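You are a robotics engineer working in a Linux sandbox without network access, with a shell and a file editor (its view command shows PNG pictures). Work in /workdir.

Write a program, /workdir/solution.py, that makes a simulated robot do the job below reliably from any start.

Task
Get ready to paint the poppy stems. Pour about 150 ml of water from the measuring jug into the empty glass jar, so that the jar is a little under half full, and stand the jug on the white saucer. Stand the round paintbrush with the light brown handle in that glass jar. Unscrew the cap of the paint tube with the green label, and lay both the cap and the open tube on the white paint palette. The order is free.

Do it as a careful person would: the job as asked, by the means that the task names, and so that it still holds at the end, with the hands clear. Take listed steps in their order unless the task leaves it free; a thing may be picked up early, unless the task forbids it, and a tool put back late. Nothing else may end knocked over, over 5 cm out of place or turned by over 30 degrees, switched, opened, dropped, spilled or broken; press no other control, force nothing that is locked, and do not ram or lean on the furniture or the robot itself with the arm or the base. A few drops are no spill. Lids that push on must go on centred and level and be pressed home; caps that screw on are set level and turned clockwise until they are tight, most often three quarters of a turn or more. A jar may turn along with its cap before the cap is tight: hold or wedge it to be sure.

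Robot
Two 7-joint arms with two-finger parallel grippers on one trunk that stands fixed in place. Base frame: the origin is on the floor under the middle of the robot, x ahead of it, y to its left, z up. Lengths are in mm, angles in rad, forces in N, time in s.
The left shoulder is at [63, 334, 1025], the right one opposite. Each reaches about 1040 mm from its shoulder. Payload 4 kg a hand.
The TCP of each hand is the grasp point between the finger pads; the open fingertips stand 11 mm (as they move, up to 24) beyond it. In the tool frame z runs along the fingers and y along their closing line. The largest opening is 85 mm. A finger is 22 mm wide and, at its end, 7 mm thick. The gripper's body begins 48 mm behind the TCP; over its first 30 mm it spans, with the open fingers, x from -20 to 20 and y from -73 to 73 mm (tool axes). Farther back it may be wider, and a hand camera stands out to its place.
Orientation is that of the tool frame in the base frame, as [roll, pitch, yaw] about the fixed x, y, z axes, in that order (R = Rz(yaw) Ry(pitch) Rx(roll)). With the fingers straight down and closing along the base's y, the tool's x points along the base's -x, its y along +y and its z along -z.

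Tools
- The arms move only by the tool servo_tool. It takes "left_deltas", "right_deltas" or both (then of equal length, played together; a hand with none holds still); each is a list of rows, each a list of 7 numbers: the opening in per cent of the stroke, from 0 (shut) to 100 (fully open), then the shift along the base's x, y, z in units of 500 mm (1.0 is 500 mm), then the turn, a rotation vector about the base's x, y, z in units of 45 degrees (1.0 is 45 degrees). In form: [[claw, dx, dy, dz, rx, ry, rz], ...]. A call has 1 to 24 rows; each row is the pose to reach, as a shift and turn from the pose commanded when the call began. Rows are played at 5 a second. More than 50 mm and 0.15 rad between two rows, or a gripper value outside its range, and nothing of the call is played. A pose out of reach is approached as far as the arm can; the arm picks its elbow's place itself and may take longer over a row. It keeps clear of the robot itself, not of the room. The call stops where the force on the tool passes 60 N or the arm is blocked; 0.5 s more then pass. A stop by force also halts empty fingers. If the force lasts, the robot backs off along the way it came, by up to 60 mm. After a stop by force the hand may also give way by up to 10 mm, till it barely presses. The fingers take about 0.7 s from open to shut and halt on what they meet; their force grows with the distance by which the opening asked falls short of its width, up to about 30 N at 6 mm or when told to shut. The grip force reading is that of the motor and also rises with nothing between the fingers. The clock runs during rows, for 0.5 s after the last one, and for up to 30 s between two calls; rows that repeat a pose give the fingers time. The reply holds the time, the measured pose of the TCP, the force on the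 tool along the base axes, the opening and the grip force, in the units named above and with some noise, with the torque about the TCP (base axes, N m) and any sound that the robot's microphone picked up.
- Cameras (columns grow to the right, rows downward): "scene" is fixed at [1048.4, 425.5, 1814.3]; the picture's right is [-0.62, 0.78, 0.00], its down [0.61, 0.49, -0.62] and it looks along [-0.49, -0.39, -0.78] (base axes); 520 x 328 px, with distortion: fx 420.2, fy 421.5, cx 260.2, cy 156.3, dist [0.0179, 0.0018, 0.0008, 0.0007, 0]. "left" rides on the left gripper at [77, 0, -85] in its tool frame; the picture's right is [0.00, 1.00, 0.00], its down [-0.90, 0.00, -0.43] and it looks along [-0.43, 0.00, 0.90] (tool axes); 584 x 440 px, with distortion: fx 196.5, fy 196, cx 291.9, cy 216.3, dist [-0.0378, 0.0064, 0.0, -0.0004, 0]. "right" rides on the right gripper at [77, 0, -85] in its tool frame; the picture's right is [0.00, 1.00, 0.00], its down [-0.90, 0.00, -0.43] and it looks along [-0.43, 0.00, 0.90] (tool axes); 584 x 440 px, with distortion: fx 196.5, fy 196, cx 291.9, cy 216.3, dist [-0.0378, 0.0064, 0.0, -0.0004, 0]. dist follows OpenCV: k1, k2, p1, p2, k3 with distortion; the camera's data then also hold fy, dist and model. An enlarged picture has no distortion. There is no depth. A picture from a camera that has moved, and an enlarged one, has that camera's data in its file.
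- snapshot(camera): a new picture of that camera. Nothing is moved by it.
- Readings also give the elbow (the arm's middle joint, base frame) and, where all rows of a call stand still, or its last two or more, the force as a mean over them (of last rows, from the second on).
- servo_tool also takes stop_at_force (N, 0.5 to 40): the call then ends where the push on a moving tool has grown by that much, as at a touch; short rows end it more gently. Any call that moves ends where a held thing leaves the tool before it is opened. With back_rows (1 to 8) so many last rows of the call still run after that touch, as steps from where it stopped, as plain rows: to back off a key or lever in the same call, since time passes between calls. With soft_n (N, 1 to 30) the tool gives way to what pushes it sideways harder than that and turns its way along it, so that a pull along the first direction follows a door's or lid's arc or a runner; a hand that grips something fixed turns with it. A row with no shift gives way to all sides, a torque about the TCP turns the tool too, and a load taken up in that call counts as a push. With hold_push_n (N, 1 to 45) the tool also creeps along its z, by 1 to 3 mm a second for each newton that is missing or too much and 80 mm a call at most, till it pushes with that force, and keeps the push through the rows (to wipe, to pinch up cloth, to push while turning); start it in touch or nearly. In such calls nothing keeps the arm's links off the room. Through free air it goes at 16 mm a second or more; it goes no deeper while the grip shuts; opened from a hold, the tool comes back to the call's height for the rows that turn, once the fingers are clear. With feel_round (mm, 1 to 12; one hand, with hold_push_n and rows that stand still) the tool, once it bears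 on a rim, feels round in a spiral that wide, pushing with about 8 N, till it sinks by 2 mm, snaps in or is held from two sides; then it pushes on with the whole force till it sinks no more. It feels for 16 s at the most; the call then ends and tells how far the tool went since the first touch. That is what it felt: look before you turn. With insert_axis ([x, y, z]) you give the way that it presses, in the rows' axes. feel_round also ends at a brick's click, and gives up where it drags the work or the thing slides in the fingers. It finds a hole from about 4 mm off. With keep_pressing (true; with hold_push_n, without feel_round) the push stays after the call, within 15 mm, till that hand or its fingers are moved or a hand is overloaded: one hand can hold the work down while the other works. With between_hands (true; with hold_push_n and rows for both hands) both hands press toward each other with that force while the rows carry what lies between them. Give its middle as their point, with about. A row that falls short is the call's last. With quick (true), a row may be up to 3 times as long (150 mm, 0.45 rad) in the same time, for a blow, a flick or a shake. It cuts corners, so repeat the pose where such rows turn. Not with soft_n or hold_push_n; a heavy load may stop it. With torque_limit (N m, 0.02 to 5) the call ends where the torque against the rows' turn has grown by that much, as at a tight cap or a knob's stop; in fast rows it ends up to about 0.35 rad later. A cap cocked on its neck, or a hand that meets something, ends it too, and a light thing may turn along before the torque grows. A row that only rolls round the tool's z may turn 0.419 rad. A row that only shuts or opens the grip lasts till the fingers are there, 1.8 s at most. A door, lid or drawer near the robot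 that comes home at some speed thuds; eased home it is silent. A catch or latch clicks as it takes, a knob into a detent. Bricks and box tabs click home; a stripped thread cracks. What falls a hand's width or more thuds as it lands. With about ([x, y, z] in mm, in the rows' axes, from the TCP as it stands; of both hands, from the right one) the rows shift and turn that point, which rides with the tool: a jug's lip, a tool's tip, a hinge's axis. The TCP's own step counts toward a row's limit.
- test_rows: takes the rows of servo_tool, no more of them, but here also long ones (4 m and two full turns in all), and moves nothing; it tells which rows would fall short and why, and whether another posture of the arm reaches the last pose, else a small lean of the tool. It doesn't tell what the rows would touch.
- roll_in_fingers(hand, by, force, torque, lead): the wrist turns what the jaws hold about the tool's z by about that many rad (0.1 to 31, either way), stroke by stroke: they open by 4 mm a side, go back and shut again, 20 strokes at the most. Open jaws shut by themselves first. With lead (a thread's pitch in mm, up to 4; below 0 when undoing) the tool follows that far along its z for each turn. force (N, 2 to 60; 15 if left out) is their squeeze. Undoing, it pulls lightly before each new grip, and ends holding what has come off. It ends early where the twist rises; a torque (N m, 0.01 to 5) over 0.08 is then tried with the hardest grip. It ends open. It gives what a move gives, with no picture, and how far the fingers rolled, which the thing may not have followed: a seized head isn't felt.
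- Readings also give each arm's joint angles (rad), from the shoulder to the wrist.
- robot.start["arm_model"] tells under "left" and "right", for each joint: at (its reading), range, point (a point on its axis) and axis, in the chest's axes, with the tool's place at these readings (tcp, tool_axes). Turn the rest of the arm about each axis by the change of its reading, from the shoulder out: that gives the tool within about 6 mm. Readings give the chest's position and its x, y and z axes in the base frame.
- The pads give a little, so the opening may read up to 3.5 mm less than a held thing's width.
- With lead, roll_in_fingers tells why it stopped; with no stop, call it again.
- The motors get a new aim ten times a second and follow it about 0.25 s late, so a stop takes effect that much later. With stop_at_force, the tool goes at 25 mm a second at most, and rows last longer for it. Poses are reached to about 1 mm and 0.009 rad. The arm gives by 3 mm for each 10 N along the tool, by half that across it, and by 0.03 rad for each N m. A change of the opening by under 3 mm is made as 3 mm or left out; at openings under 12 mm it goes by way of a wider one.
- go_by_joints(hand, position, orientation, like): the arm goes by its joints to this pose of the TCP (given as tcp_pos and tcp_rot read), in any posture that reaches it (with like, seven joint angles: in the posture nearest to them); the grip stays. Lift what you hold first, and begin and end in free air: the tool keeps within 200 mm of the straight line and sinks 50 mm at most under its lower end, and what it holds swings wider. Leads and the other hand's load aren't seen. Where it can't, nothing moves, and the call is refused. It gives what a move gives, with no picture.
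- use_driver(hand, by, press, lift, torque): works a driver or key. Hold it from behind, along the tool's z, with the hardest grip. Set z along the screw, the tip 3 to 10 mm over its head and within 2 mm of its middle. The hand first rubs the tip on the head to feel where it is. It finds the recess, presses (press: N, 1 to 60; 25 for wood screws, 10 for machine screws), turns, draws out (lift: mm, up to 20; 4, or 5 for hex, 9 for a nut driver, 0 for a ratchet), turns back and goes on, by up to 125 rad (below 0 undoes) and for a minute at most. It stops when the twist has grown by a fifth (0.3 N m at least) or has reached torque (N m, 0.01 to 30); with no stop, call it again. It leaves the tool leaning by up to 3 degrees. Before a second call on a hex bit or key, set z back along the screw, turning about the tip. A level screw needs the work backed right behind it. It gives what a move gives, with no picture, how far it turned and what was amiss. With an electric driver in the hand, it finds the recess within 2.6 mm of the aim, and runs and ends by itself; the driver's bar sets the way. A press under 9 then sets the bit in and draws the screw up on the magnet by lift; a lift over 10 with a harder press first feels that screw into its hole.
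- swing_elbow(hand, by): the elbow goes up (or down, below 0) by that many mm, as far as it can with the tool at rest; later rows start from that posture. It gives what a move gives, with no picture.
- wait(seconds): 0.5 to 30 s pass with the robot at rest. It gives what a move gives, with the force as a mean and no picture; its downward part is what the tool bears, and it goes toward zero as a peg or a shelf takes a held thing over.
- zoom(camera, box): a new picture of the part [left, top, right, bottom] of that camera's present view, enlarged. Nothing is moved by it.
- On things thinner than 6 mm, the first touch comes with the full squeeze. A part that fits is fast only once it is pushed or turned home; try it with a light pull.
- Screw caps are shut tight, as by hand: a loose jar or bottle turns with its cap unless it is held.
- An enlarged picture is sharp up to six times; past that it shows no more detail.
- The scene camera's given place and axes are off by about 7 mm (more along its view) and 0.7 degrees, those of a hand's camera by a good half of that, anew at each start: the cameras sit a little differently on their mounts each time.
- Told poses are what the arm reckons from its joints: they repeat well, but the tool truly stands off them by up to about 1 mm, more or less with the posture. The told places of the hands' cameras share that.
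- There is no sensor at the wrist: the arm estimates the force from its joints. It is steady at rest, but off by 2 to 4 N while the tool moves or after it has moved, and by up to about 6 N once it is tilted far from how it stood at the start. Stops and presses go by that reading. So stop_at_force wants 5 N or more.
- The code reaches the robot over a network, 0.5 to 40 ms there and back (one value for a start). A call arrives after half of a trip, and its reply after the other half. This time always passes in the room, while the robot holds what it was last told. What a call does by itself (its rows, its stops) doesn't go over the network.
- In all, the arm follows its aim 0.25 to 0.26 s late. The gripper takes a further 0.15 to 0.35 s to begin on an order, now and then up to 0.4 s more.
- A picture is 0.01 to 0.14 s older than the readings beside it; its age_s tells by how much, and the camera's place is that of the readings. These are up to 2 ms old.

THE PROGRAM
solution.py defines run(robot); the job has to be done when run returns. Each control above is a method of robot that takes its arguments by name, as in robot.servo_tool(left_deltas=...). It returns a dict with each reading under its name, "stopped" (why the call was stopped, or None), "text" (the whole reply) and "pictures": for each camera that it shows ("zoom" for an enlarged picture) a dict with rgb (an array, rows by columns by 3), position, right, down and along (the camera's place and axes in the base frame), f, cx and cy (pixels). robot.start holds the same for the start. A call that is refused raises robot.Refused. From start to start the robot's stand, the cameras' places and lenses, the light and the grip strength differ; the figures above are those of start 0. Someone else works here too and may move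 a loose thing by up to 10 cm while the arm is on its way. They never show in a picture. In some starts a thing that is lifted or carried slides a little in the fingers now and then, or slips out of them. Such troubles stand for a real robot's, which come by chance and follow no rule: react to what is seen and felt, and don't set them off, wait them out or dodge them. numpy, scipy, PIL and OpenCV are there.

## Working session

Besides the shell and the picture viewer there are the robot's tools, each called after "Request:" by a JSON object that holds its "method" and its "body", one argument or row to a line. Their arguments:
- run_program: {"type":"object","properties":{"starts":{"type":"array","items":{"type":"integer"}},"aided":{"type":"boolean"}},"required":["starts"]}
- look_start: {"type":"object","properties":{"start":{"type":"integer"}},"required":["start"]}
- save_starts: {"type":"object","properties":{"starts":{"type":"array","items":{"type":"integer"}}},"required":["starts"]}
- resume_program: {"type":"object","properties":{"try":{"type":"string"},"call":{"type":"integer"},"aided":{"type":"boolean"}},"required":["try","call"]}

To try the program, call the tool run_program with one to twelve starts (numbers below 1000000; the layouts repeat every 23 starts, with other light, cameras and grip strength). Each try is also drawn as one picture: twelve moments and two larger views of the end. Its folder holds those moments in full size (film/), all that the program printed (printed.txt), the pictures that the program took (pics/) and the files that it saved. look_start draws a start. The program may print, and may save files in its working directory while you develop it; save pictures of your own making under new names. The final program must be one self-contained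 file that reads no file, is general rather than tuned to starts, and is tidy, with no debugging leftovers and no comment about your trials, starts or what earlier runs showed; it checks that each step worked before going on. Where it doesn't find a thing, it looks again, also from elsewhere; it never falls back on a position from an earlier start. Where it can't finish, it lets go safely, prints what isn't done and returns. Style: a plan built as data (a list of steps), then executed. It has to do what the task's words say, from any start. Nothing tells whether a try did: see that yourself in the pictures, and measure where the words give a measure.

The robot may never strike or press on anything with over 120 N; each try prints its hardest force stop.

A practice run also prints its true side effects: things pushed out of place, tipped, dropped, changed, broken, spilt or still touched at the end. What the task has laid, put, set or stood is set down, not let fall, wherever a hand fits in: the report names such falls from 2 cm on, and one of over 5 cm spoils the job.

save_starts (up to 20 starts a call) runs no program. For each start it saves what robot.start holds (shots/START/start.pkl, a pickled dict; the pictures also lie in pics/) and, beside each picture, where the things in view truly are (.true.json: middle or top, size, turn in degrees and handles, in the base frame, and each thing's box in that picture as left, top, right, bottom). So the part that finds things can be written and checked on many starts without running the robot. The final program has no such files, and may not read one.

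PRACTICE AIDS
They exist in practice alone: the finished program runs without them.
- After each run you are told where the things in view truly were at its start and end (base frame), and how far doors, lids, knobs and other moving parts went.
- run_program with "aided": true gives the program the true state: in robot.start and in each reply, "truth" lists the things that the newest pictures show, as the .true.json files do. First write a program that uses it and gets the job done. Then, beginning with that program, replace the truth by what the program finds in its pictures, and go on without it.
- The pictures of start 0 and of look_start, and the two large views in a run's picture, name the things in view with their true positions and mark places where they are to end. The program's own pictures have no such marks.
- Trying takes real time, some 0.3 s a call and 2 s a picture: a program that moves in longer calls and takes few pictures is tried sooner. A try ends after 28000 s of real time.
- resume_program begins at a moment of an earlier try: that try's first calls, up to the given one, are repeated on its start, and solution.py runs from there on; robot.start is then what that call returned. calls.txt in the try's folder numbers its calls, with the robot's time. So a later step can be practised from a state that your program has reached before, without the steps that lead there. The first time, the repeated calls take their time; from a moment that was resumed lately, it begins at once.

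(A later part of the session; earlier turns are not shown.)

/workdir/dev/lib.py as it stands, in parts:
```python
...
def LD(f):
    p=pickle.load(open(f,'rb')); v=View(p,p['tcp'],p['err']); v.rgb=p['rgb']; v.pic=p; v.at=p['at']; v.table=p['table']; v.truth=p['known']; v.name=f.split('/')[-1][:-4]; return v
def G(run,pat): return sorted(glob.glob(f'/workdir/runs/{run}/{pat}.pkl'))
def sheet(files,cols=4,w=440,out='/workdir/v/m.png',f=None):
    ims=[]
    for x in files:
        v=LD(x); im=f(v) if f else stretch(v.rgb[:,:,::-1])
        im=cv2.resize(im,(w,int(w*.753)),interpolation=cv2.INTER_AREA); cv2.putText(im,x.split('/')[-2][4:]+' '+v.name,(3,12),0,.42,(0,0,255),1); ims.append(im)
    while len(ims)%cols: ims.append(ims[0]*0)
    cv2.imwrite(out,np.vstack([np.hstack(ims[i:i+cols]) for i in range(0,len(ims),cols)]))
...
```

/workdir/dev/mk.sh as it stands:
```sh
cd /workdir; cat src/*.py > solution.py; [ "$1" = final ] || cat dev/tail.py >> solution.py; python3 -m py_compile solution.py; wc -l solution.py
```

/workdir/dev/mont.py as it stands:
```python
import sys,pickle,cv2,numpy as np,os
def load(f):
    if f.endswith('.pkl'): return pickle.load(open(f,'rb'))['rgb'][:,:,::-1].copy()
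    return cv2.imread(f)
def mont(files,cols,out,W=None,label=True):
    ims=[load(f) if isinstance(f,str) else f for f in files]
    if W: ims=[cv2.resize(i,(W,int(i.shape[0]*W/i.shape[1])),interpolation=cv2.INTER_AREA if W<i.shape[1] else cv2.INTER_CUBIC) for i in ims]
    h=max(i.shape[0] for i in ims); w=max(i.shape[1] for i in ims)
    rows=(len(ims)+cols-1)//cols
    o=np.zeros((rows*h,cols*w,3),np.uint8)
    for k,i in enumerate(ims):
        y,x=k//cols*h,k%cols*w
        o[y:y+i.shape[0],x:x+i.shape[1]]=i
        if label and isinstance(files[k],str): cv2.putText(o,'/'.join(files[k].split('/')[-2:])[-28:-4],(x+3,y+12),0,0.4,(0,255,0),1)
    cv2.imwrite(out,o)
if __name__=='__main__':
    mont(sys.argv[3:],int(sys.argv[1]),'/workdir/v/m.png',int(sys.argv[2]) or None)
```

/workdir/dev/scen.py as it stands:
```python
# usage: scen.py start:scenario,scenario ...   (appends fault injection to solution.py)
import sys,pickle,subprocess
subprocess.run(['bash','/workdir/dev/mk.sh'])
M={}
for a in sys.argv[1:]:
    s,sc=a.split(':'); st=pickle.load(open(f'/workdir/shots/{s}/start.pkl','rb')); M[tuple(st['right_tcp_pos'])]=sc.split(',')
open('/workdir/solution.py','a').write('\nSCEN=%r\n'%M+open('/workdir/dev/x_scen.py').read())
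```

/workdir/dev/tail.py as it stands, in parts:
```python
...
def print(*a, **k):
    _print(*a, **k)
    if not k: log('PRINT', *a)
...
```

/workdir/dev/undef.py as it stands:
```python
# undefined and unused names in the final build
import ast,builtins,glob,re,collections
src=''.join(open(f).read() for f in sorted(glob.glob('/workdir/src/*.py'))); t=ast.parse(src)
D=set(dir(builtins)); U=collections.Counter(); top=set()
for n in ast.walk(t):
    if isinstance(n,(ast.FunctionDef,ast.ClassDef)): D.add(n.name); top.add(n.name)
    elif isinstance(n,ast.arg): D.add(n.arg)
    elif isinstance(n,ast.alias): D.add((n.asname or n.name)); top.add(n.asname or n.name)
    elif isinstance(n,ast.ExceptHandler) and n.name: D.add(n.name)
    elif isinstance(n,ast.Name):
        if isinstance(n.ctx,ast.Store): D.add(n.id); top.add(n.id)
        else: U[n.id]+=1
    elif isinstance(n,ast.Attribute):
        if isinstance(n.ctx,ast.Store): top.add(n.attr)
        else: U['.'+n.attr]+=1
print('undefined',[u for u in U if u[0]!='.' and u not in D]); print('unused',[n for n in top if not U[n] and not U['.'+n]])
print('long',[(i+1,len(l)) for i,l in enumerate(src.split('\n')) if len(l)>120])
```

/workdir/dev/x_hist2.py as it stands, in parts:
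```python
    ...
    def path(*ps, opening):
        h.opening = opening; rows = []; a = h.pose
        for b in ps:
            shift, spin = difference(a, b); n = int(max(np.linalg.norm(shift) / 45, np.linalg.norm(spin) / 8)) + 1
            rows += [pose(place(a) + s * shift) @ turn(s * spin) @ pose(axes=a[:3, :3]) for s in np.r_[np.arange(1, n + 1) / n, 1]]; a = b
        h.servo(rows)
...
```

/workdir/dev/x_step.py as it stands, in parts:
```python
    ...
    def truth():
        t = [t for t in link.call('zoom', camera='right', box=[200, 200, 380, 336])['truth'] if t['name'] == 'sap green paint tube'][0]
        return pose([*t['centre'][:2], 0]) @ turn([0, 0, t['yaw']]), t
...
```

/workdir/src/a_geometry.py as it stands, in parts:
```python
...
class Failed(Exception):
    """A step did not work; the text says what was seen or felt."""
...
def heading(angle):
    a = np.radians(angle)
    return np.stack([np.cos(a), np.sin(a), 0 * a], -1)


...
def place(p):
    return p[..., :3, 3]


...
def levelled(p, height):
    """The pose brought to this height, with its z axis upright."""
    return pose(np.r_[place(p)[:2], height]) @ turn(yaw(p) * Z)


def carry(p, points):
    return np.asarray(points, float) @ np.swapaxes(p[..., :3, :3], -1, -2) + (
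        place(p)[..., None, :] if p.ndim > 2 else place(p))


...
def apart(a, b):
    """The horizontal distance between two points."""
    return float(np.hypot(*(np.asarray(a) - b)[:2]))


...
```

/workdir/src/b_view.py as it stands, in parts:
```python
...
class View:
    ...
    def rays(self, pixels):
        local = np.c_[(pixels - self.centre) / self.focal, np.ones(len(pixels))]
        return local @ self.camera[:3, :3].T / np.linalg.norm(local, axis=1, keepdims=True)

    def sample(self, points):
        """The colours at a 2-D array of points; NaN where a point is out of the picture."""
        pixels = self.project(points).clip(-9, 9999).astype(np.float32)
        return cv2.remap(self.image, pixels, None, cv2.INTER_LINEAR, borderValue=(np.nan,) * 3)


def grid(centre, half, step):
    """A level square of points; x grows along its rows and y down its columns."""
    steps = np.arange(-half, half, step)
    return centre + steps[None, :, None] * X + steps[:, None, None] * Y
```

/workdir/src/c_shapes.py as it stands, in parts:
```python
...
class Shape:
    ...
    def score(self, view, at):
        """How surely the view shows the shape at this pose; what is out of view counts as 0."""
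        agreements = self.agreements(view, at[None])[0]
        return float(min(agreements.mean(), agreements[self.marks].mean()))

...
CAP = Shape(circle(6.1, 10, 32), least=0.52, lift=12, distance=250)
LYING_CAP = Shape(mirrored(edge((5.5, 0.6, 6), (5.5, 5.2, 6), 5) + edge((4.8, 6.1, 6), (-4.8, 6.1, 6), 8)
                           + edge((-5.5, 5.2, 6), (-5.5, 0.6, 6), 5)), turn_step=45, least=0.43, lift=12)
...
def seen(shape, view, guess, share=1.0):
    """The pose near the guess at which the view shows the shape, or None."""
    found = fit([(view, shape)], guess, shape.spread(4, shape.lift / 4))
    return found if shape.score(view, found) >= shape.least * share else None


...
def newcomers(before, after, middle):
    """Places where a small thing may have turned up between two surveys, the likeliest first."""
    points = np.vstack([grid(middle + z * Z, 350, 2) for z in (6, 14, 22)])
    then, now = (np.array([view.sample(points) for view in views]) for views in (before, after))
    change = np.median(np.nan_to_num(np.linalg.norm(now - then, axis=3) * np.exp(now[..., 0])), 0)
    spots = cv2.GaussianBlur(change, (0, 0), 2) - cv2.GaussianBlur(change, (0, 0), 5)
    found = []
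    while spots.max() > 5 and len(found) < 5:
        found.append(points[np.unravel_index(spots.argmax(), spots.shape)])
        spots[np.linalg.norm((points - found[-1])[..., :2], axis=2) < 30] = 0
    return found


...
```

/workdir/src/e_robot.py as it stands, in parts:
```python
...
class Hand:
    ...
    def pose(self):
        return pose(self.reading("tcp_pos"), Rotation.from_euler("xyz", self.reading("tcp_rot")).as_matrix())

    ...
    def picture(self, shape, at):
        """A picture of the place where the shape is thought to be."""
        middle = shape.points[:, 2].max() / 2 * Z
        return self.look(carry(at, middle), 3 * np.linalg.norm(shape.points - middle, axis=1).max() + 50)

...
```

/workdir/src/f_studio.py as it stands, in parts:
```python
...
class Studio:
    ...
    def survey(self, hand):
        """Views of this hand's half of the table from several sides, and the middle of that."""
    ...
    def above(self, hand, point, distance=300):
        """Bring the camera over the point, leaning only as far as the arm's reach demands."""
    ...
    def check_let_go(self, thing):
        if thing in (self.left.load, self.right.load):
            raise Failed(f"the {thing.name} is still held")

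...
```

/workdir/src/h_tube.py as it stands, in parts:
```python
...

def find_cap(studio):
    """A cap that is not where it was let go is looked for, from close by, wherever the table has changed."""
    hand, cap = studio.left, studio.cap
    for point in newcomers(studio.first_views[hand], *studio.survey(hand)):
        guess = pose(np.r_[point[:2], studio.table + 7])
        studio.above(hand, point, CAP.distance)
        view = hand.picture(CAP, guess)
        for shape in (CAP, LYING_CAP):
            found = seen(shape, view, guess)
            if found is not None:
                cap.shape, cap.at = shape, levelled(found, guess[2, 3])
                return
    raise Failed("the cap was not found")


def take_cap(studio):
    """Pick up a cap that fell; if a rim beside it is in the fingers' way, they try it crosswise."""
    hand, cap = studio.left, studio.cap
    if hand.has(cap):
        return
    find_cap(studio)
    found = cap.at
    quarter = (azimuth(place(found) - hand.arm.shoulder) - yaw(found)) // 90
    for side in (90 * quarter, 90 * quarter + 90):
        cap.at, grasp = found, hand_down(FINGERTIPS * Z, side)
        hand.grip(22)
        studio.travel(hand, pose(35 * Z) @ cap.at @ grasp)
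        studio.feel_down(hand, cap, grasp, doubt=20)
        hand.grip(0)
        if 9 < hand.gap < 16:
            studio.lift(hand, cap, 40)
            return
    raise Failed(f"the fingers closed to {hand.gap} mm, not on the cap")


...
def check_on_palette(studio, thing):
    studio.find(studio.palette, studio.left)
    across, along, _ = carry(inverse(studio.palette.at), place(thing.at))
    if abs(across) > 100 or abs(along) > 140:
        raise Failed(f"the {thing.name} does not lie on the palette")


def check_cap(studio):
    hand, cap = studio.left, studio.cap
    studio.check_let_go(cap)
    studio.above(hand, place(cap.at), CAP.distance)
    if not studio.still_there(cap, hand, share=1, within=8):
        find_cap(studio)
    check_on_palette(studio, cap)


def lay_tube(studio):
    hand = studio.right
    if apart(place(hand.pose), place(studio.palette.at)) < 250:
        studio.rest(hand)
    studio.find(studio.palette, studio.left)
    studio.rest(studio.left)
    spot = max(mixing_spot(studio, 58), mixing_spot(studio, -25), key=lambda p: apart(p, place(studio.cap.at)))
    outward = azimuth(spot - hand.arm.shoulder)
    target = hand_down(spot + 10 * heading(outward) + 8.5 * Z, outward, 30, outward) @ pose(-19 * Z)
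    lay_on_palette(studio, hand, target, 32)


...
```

```bash
cd /workdir && python3 - <<'E'
import re
def sub(f,a,b):
    s=open(f).read(); assert s.count(a)==1,(f,a); open(f,'w').write(s.replace(a,b))
sub('src/b_view.py','''borderValue=(np.nan,) * 3)
''','''borderValue=(np.nan,) * 3)

    def pale(self, points):
        """Which of these points are, unlike paint, not much darker or more colourful than most of the picture."""
        step = self.sample(points) - np.median(self.image, (0, 1))
        return (step[..., 0] > -0.5) & (np.linalg.norm(step[..., 1:], axis=-1) < 0.35)
''')
sub('src/c_shapes.py','''    """Places where a small thing may have''','''    """Places where a small white thing may have''')
sub('src/c_shapes.py','''    change = np.median(np.nan_to_num(np.linalg.norm(now - then, axis=3) * np.exp(now[..., 0])), 0)
''','''    change = np.minimum(np.linalg.norm(now - then, axis=3), 0.3) * np.exp(now[..., 0])
    change = np.median(np.nan_to_num(change) * [view.pale(points) for view in after], 0)
''')
s=open('src/h_tube.py').read()
a=s.index('def find_cap'); b=s.index('def take_cap')
s=s[:a]+'''def cap_places(studio):
    """Where to look for the cap: where it was let go, then wherever the table has changed."""
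    yield place(studio.cap.at)
    yield from newcomers(studio.first_views[studio.left], *studio.survey(studio.left))


def find_cap(studio):
    hand, cap = studio.left, studio.cap
    for point in cap_places(studio):
        guess = pose(np.r_[point[:2], studio.table + 7])
        studio.above(hand, point, CAP.distance)
        view = hand.picture(CAP, guess)
        for shape in (CAP, LYING_CAP):
            found = seen(shape, view, guess)
            if found is not None and view.pale(grid(place(found) + 10 * Z, 3, 1)).all():
                cap.shape, cap.at = shape, levelled(found, guess[2, 3])
                return
    raise Failed("the cap was not found")


'''+s[b:]
a=s.index('def check_cap'); b=s.index('def lay_tube')
s=s[:a]+'''def check_cap(studio):
    studio.check_let_go(studio.cap)
    find_cap(studio)
    check_on_palette(studio, studio.cap)


'''+s[b:]
open('src/h_tube.py','w').write(s)
E
cat > dev/g2.py <<'E'
import sys; sys.path.insert(0,'dev')
from lib import *
from multiprocessing import Pool
def job(f):
    v=LD(f)
    if v.focal<900 or v.at['cap'] is None: return None
    t=v.truth.get('tube cap')
    if not t: return None
    c=np.array(t['centre'],float); p=place(v.at['cap'])
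    if apart(c,p)>8: return None
    res=[]
    for off in [(0,0)]+[tuple(r*heading(a)[:2]) for a in range(0,360,60) for r in (28,)]:
        g=pose(np.r_[p[:2]+off,v.table+7]); r=[]
        for sh in (CAP,LYING_CAP):
            fo=seen(sh,v,g,-9); r.append((sh.score(v,fo),bool(v.pale(grid(place(fo)+10*Z,3,1)).all()),apart(place(fo),c)))
        res.append(r)
    return f,res
fs=[f for d in sorted(glob.glob('runs/0[5-9]*')) for f in G(d[5:],'*check_cap_l')]
print(len(fs))
with Pool(4) as P: R=[r for r in P.map(job,fs) if r]
print(len(R))
T=np.array([r[1][0] for r in R],float)
print('true CAP',np.percentile(T[:,0,0],[0,5,25,50]),'pale',T[:,0,1].mean(),'err',np.percentile(T[:,0,2],[50,95,100]))
for r in R:
    if r[1][0][0][0]<0.58 or not r[1][0][0][1]: print(r[0],np.array(r[1][0]).ravel())
F=np.array([x for r in R for x in r[1][1:]],float)
for k in (0,1):
    m=(F[:,k,2]>8)&(F[:,k,1]>0); print('false',k,m.sum(),np.percentile(F[m,k,0],[50,90,99,100]))
E
nproc; python3 dev/g2.py
```

```text
2
285
83
true CAP [0.25 0.33 0.45 0.77] pale 0.9036144578313253 err [0.86 2.37 9.2 ]
/workdir/runs/053_start3/059_check_cap_l.pkl [0.35 1.   1.22 0.68 1.   1.24]
/workdir/runs/087_start11/023_check_cap_l.pkl [0.45 1.   2.56 0.56 1.   1.36]
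/workdir/runs/087_start11/114_check_cap_l.pkl [0.42 1.   1.53 0.55 1.   0.82]
/workdir/runs/087_start12/021_check_cap_l.pkl [0.67 0.   0.69 0.3  0.   0.76]
/workdir/runs/087_start12/023_check_cap_l.pkl [0.66 0.   0.33 0.3  0.   1.2 ]
/workdir/runs/087_start8/042_check_cap_l.pkl [ 0.25  0.    8.29  0.31  0.   11.35]
/workdir/runs/087_start8/071_check_cap_l.pkl [ 0.31  0.    9.2   0.3   0.   11.11]
/workdir/runs/088_start0/024_check_cap_l.pkl [0.33 0.   1.98 0.48 1.   3.52]
/workdir/runs/088_start0/038_check_cap_l.pkl [0.33 0.   1.88 0.49 1.   3.5 ]
/workdir/runs/088_start11/022_check_cap_l.pkl [0.33 1.   1.58 0.61 1.   0.92]
/workdir/runs/088_start11/036_check_cap_l.pkl [0.33 1.   1.12 0.62 1.   1.02]
/workdir/runs/088_start12/042_check_cap_l.pkl [0.33 1.   1.07 0.58 1.   0.93]
/workdir/runs/088_start4/022_check_cap_l.pkl [0.35 1.   0.65 0.59 1.   0.67]
/workdir/runs/088_start4/029_check_cap_l.pkl [0.39 1.   0.49 0.56 1.   0.68]
/workdir/runs/088_start4/036_check_cap_l.pkl [0.35 1.   0.61 0.46 1.   0.38]
/workdir/runs/088_start4/043_check_cap_l.pkl [0.33 1.   0.79 0.58 1.   0.41]
/workdir/runs/088_start4/051_check_cap_l.pkl [0.36 1.   0.52 0.52 1.   0.39]
/workdir/runs/089_start11/024_check_cap_l.pkl [0.37 1.   1.19 0.53 1.   1.99]
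/workdir/runs/089_start11/026_check_cap_l.pkl [0.37 1.   1.03 0.45 1.   2.42]
/workdir/runs/089_start12/024_check_cap_l.pkl [0.88 0.   0.82 0.38 0.   0.74]
/workdir/runs/089_start12/026_check_cap_l.pkl [0.88 0.   1.   0.4  0.   1.34]
/workdir/runs/089_start4/022_check_cap_l.pkl [0.43 1.   0.54 0.71 1.   0.61]
/workdir/runs/089_start4/027_check_cap_l.pkl [0.45 1.   0.45 0.73 1.   0.28]
/workdir/runs/089_start4/034_check_cap_l.pkl [0.46 1.   0.5  0.7  1.   0.08]
/workdir/runs/089_start4/041_check_cap_l.pkl [0.42 1.   0.19 0.69 1.   0.58]
/workdir/runs/089_start4/048_check_cap_l.pkl [0.45 1.   0.22 0.7  1.   0.26]
/workdir/runs/089_start4/055_check_cap_l.pkl [0.45 1.   0.17 0.7  1.   0.1 ]
/workdir/runs/089_start9/024_check_cap_l.pkl [0.34 1.   1.07 0.48 1.   2.1 ]
/workdir/runs/089_start9/026_check_cap_l.pkl [0.35 1.   1.74 0.49 1.   1.23]
false 0 304 [0.12 0.17 0.27 0.35]
false 1 292 [0.11 0.24 0.3  0.35]
```

```bash
cd /workdir && python3 - <<'E'
import sys; sys.path.insert(0,'dev')
from lib import *
fs=['runs/087_start12/021_check_cap_l.pkl','runs/088_start0/024_check_cap_l.pkl','runs/089_start12/024_check_cap_l.pkl','runs/087_start8/042_check_cap_l.pkl','runs/089_start7/037_check_cap_l.pkl','runs/089_start7/047_check_cap_l.pkl']
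sheet(['/workdir/'+f for f in fs],cols=3,w=380,f=lambda v:v.rgb[:,:,::-1].copy())
for f in fs:
    v=LD(f); p=place(v.at['cap']); g=pose(np.r_[p[:2],v.table+7]); fo=seen(CAP,v,g,-9)
    s=(v.sample(grid(place(fo)+10*Z,3,1))-np.median(v.image,(0,1))).reshape(-1,3); print(f,s.min(0),s.max(0),np.median(s,0))
E
```

```text
runs/087_start12/021_check_cap_l.pkl [-1.28  0.03  0.05] [-0.    0.06  0.17] [-1.15  0.04  0.12]
runs/088_start0/024_check_cap_l.pkl [-0.96  0.02  0.05] [0.09 0.84 0.66] [0.03 0.03 0.06]
runs/089_start12/024_check_cap_l.pkl [-1.26  0.03  0.06] [0.02 0.06 0.17] [-1.12  0.04  0.12]
runs/087_start8/042_check_cap_l.pkl [-0.81  0.    0.  ] [-0.    1.02  0.86] [-0.51  0.64  0.53]
runs/089_start7/037_check_cap_l.pkl [ 0.21  0.02 -0.  ] [0.23 0.03 0.01] [0.22 0.03 0.  ]
runs/089_start7/047_check_cap_l.pkl [-0.77  0.12  0.71] [-0.27  0.16  2.11] [-0.6   0.14  1.62]
```

View /workdir/v/m.png

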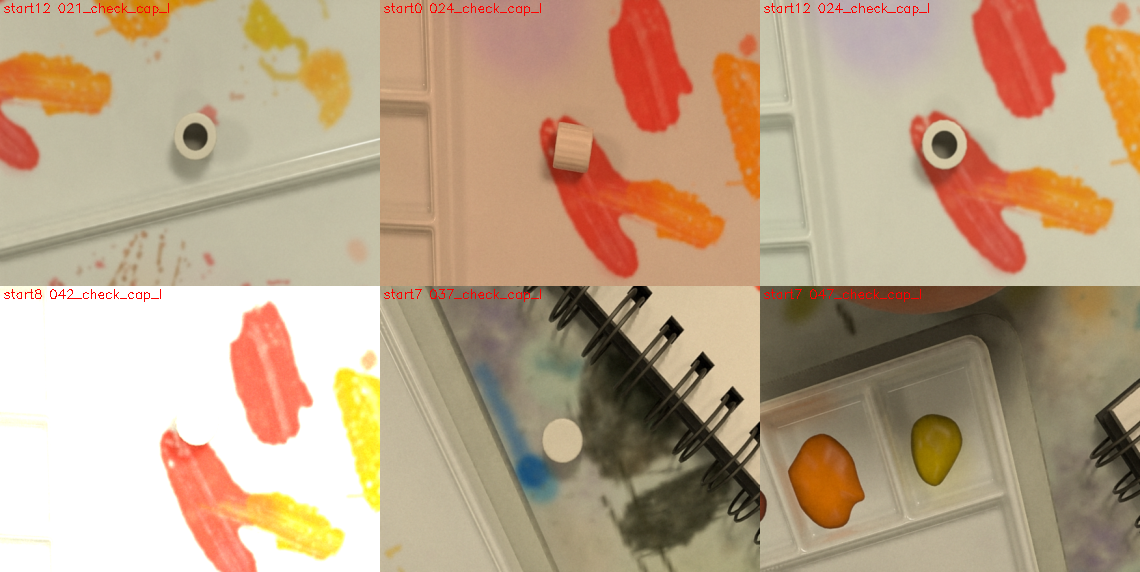

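```bash
cd /workdir && python3 - <<'E'
def sub(f,a,b):
    s=open(f).read(); assert s.count(a)==1,(f,a); open(f,'w').write(s.replace(a,b))
sub('src/h_tube.py','''view.pale(grid(place(found) + 10 * Z, 3, 1)).all():''','''view.pale(carry(found[None], CAP.points * [0.75, 0.75, 1])).mean() > 0.6:''')
sub('dev/g2.py',"bool(v.pale(grid(place(fo)+10*Z,3,1)).all())","bool(v.pale(carry(fo[None], CAP.points * [0.75, 0.75, 1])).mean()>0.6)")
E
python3 dev/g2.py | awk '{print}' | grep -v " 1\.  *[0-9.]* *[0-9.]* 1\. "; python3 - <<'E'
import sys; sys.path.insert(0,'/workdir/dev')
from lib import *
for f in G('089_start7','0[2-5]*cap_l'):
    v=LD(f)
    if v.focal<900: continue
    ray=v.rays(np.array([[292,220.]]))[0]; c=place(v.camera); p=c+ray*(v.table+12-c[2])/ray[2]
    g=pose(np.r_[p[:2],v.table+7]); r=[]
    for sh in (CAP,LYING_CAP):
        fo=seen(sh,v,g,-9); r+=[sh.score(v,fo),v.pale(carry(fo[None], CAP.points * [0.75, 0.75, 1])).mean()]
    print(v.name,np.array(r))
E
```

```text
285
83
true CAP [0.25 0.33 0.45 0.77] pale 0.9518072289156626 err [0.86 2.37 9.2 ]
/workdir/runs/087_start8/042_check_cap_l.pkl [ 0.25  0.    8.29  0.31  0.   11.35]
/workdir/runs/087_start8/071_check_cap_l.pkl [ 0.31  0.    9.2   0.3   0.   11.11]
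/workdir/runs/088_start0/024_check_cap_l.pkl [0.33 0.   1.98 0.48 1.   3.52]
/workdir/runs/088_start0/038_check_cap_l.pkl [0.33 0.   1.88 0.49 1.   3.5 ]
/workdir/runs/089_start4/034_check_cap_l.pkl [0.46 1.   0.5  0.7  1.   0.08]
/workdir/runs/089_start4/048_check_cap_l.pkl [0.45 1.   0.22 0.7  1.   0.26]
/workdir/runs/089_start4/055_check_cap_l.pkl [0.45 1.   0.17 0.7  1.   0.1 ]
false 0 312 [0.13 0.18 0.33 0.35]
false 1 303 [0.11 0.25 0.43 0.58]
021_take_cap_l [0.22 1.   0.19 1.  ]
022_take_cap_l [0.23 1.   0.08 1.  ]
023_take_cap_l [0.5  0.   0.35 0.  ]
024_take_cap_l [0.51 0.   0.38 0.  ]
025_take_cap_l [0.49 0.   0.31 0.  ]
026_check_cap_l [0.81 1.   0.31 1.  ]
032_take_cap_l [0.22 1.   0.19 1.  ]
033_take_cap_l [0.24 1.   0.39 1.  ]
034_take_cap_l [0.5  0.   0.35 0.  ]
035_take_cap_l [0.5  0.   0.27 0.  ]
036_take_cap_l [0.47 0.   0.27 0.  ]
037_check_cap_l [0.82 1.   0.36 1.  ]
043_take_cap_l [0.23 1.   0.2  1.  ]
044_take_cap_l [0.25 1.   0.38 1.  ]
045_take_cap_l [0.49 0.   0.38 0.  ]
046_take_cap_l [0.56 0.   0.4  0.  ]
047_check_cap_l [0.52 0.   0.37 0.  ]
049_check_cap_l [0.5  0.   0.36 0.  ]
054_check_cap_l [0.21 1.   0.37 0.84]
055_check_cap_l [0.23 1.   0.46 1.  ]
056_check_cap_l [0.52 0.   0.31 0.  ]
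```

```bash
cd /workdir && python3 dev/undef.py; python3 dev/scen.py 7:tubeonly,put_cap_out 12:tubeonly,drop_cap_pal 11:tubeonly,drop_cap
```

```text
undefined []
unused ['__init__', '_', 'run']
long []
1539 solution.py
```

Request:
{"method": "run_program", "body": {
  "starts": [7,12,11],
  "aided": true
}}

```text
start 7: the program ran to its end; ended at 330 s after 112 calls; force stops 0; side effects: none; picture: runs/090_start7/film.png
truly, at the start (base frame, mm): measuring jug middle [530.0, -345.0, 822.0], turned -90.0 degrees; glass jar middle [590.0, -210.0, 802.0], turned -90.0 degrees; saucer middle [730.0, -460.0, 760.0], turned -90.0 degrees; round paintbrush middle [528.0, -76.0, 769.0], turned 168.0 degrees; sap green paint tube middle [461.0, -193.0, 757.0], turned 1.0 degrees; paint palette middle [467.0, 316.0, 765.0], turned -84.0 degrees; poppy page middle [539.0, 19.0, 765.0], turned to -0.0 degrees (shut 0.0, open 160.0); sketchbook middle [533.0, 30.0, 761.0], turned -61.0 degrees; violet paint tube middle [712.0, 125.0, 760.0], turned 6.0 degrees; brass hook middle [873.0, 122.0, 899.0], turned to 80.0 degrees (shut 0.0, open 80.0); terracotta water pot middle [695.0, 230.0, 795.0], turned -90.0 degrees; mauve paint tube middle [748.0, 105.0, 767.0], turned -51.0 degrees; orange paint tube middle [737.0, 55.0, 754.0], turned -82.0 degrees; cobalt blue paint tube middle [739.0, 128.0, 765.0], turned -41.0 degrees; lemon yellow paint tube middle [752.0, 44.0, 757.0], turned -80.0 degrees; tube cap middle [460.0, -154.0, 759.0], turned 1.0 degrees
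truly, at the end (base frame, mm): measuring jug middle [530.0, -345.0, 822.0], turned -90.0 degrees; glass jar middle [590.0, -210.0, 802.0], turned -90.0 degrees; saucer middle [730.0, -460.0, 760.0], turned -90.0 degrees; round paintbrush middle [528.0, -78.0, 770.0], turned 167.0 degrees; sap green paint tube middle [461.0, -194.0, 757.0], turned 1.0 degrees; paint palette middle [467.0, 320.0, 765.0], turned -84.0 degrees; tube cap middle [524.0, 357.0, 766.0], turned 172.0 degrees; palette lid middle [466.0, 316.0, 754.0], turned -84.0 degrees; pencil sketch middle [512.0, 598.0, 750.0], its own corners [[392.0, 735.0, 751.0], [422.0, 439.0, 750.0], [631.0, 461.0, 751.0], [601.0, 756.0, 750.0]], 100% lying open; poppy study card middle [700.0, -280.0, 750.0], turned -86.0 degrees
truly, parts that move: poppy page turns from 0 (shut) to 160 (open) degrees: -0 at the start, -0 to -0 on the way, -0 at the end; brass hook turns from 0 (shut) to 80 (open) degrees: 80 at the start, 80 to 80 on the way, 80 at the end; bamboo slats turns from 115 (shut) to 0 (open) degrees: 115.5 at the start, 115.5 to 115.5 on the way, 115.5 at the end; bamboo slats turns from 62 (shut) to 0 (open) degrees: 62.3 at the start, 62.3 to 62.3 on the way, 62.3 at the end; bamboo slats turns from 30 (shut) to 0 (open) degrees: 2.3 at the start, 2.3 to 2.3 on the way, 2.3 at the end; bamboo slats turns from 62 (shut) to 0 (open) degrees: 62.3 at the start, 62.3 to 62.3 on the way, 62.3 at the end
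lay_cap: the cap did not stay in the fingers
All done.

start 12: the program ran to its end; ended at 364 s after 123 calls; force stops 0; side effects: none; picture: runs/090_start12/film.png
truly, at the start (base frame, mm): measuring jug middle [530.0, -345.0, 822.0], turned -90.0 degrees; glass jar middle [590.0, -210.0, 802.0], turned -90.0 degrees; saucer middle [730.0, -460.0, 760.0], turned -90.0 degrees; round paintbrush middle [528.0, -76.0, 769.0], turned 168.0 degrees; sap green paint tube middle [461.0, -193.0, 757.0], turned 1.0 degrees; paint palette middle [467.0, 316.0, 765.0], turned -84.0 degrees; poppy page middle [539.0, 19.0, 765.0], turned to -0.0 degrees (shut 0.0, open 160.0); sketchbook middle [533.0, 30.0, 761.0], turned -61.0 degrees; tube cap middle [460.0, -154.0, 759.0], turned 1.0 degrees
truly, at the end (base frame, mm): measuring jug middle [530.0, -345.0, 822.0], turned -90.0 degrees; glass jar middle [590.0, -210.0, 802.0], turned -90.0 degrees; saucer middle [730.0, -460.0, 760.0], turned -90.0 degrees; round paintbrush middle [528.0, -76.0, 769.0], turned 168.0 degrees; sap green paint tube middle [463.0, -195.0, 757.0], turned 1.0 degrees; paint palette middle [467.0, 316.0, 765.0], turned -84.0 degrees; tube cap middle [520.0, 353.0, 767.0], turned 0.0 degrees; palette lid middle [466.0, 312.0, 754.0], turned -84.0 degrees; pencil sketch middle [514.0, 591.0, 750.0], its own corners [[397.0, 730.0, 751.0], [422.0, 434.0, 750.0], [631.0, 452.0, 750.0], [606.0, 748.0, 750.0]], 100% lying open; poppy study card middle [700.0, -280.0, 750.0], turned -86.0 degrees
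truly, parts that move: poppy page turns from 0 (shut) to 160 (open) degrees: -0 at the start, -0 to -0 on the way, -0 at the end; wooden paint box lid turns from 0 (shut) to 112 (open) degrees: 112 at the start, 112 to 112 on the way, 112 at the end; bamboo slats turns from 62 (shut) to 0 (open) degrees: 62.3 at the start, 62.3 to 62.3 on the way, 62.3 at the end; bamboo slats turns from 30 (shut) to 0 (open) degrees: 2.3 at the start, 2.3 to 2.3 on the way, 2.3 at the end
lay_cap: the cap did not stay in the fingers
All done.

start 11: the program ran to its end; ended at 388 s after 132 calls; force stops 0; side effects: none; picture: runs/090_start11/film.png
truly, at the start (base frame, mm): measuring jug middle [530.0, -295.0, 822.0], turned -90.0 degrees; glass jar middle [590.0, -160.0, 802.0], turned -90.0 degrees; saucer middle [730.0, -410.0, 760.0], turned -90.0 degrees; round paintbrush middle [528.0, -26.0, 769.0], turned 168.0 degrees; sap green paint tube middle [461.0, -143.0, 757.0], turned 1.0 degrees; paint palette middle [467.0, 366.0, 765.0], turned -84.0 degrees; poppy page middle [539.0, 69.0, 765.0], turned to -0.0 degrees (shut 0.0, open 160.0); sketchbook middle [533.0, 80.0, 761.0], turned -61.0 degrees; tube cap middle [460.0, -104.0, 759.0], turned 1.0 degrees
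truly, at the end (base frame, mm): measuring jug middle [530.0, -295.0, 822.0], turned -90.0 degrees; glass jar middle [590.0, -160.0, 802.0], turned -90.0 degrees; saucer middle [730.0, -410.0, 760.0], turned -90.0 degrees; round paintbrush middle [528.0, -26.0, 769.0], turned 168.0 degrees; sap green paint tube middle [462.0, -145.0, 757.0], turned 3.0 degrees; paint palette middle [467.0, 366.0, 765.0], turned -84.0 degrees; tube cap middle [530.0, 403.0, 767.0], turned -1.0 degrees; palette lid middle [466.0, 362.0, 754.0], turned -84.0 degrees; pencil sketch middle [514.0, 641.0, 750.0], its own corners [[397.0, 780.0, 751.0], [422.0, 484.0, 750.0], [631.0, 502.0, 750.0], [606.0, 798.0, 750.0]], 100% lying open; terracotta water pot middle [695.0, 280.0, 795.0], turned -90.0 degrees
truly, parts that move: poppy page turns from 0 (shut) to 160 (open) degrees: -0 at the start, -0 to -0 on the way, -0 at the end; bamboo slats turns from 62 (shut) to 0 (open) degrees: 62.3 at the start, 62.3 to 62.3 on the way, 62.3 at the end; bamboo slats turns from 115 (shut) to 0 (open) degrees: 115.5 at the start, 115.5 to 115.5 on the way, 115.5 at the end; bamboo slats turns from 30 (shut) to 0 (open) degrees: 2.3 at the start, 2.3 to 2.3 on the way, 2.3 at the end; bamboo slats turns from 30 (shut) to 0 (open) degrees: -0 at the start, -0 to -0 on the way, -0 at the end
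lay_cap: the cap did not stay in the fingers
All done.
```

```bash
cd /workdir && bash dev/mk.sh final && cp solution.py dev/final_v4.py && tail -5 solution.py
```

```text
1430 solution.py
        if job.goal not in missed and not attempt(job.check, studio) and not carry_out(job, studio):
            missed.append(job.goal)
    if not carry_out(CLOSING, studio):
        missed.append(CLOSING.goal)
    print("Not done: " + "; ".join(missed) if missed else "All done.")
```

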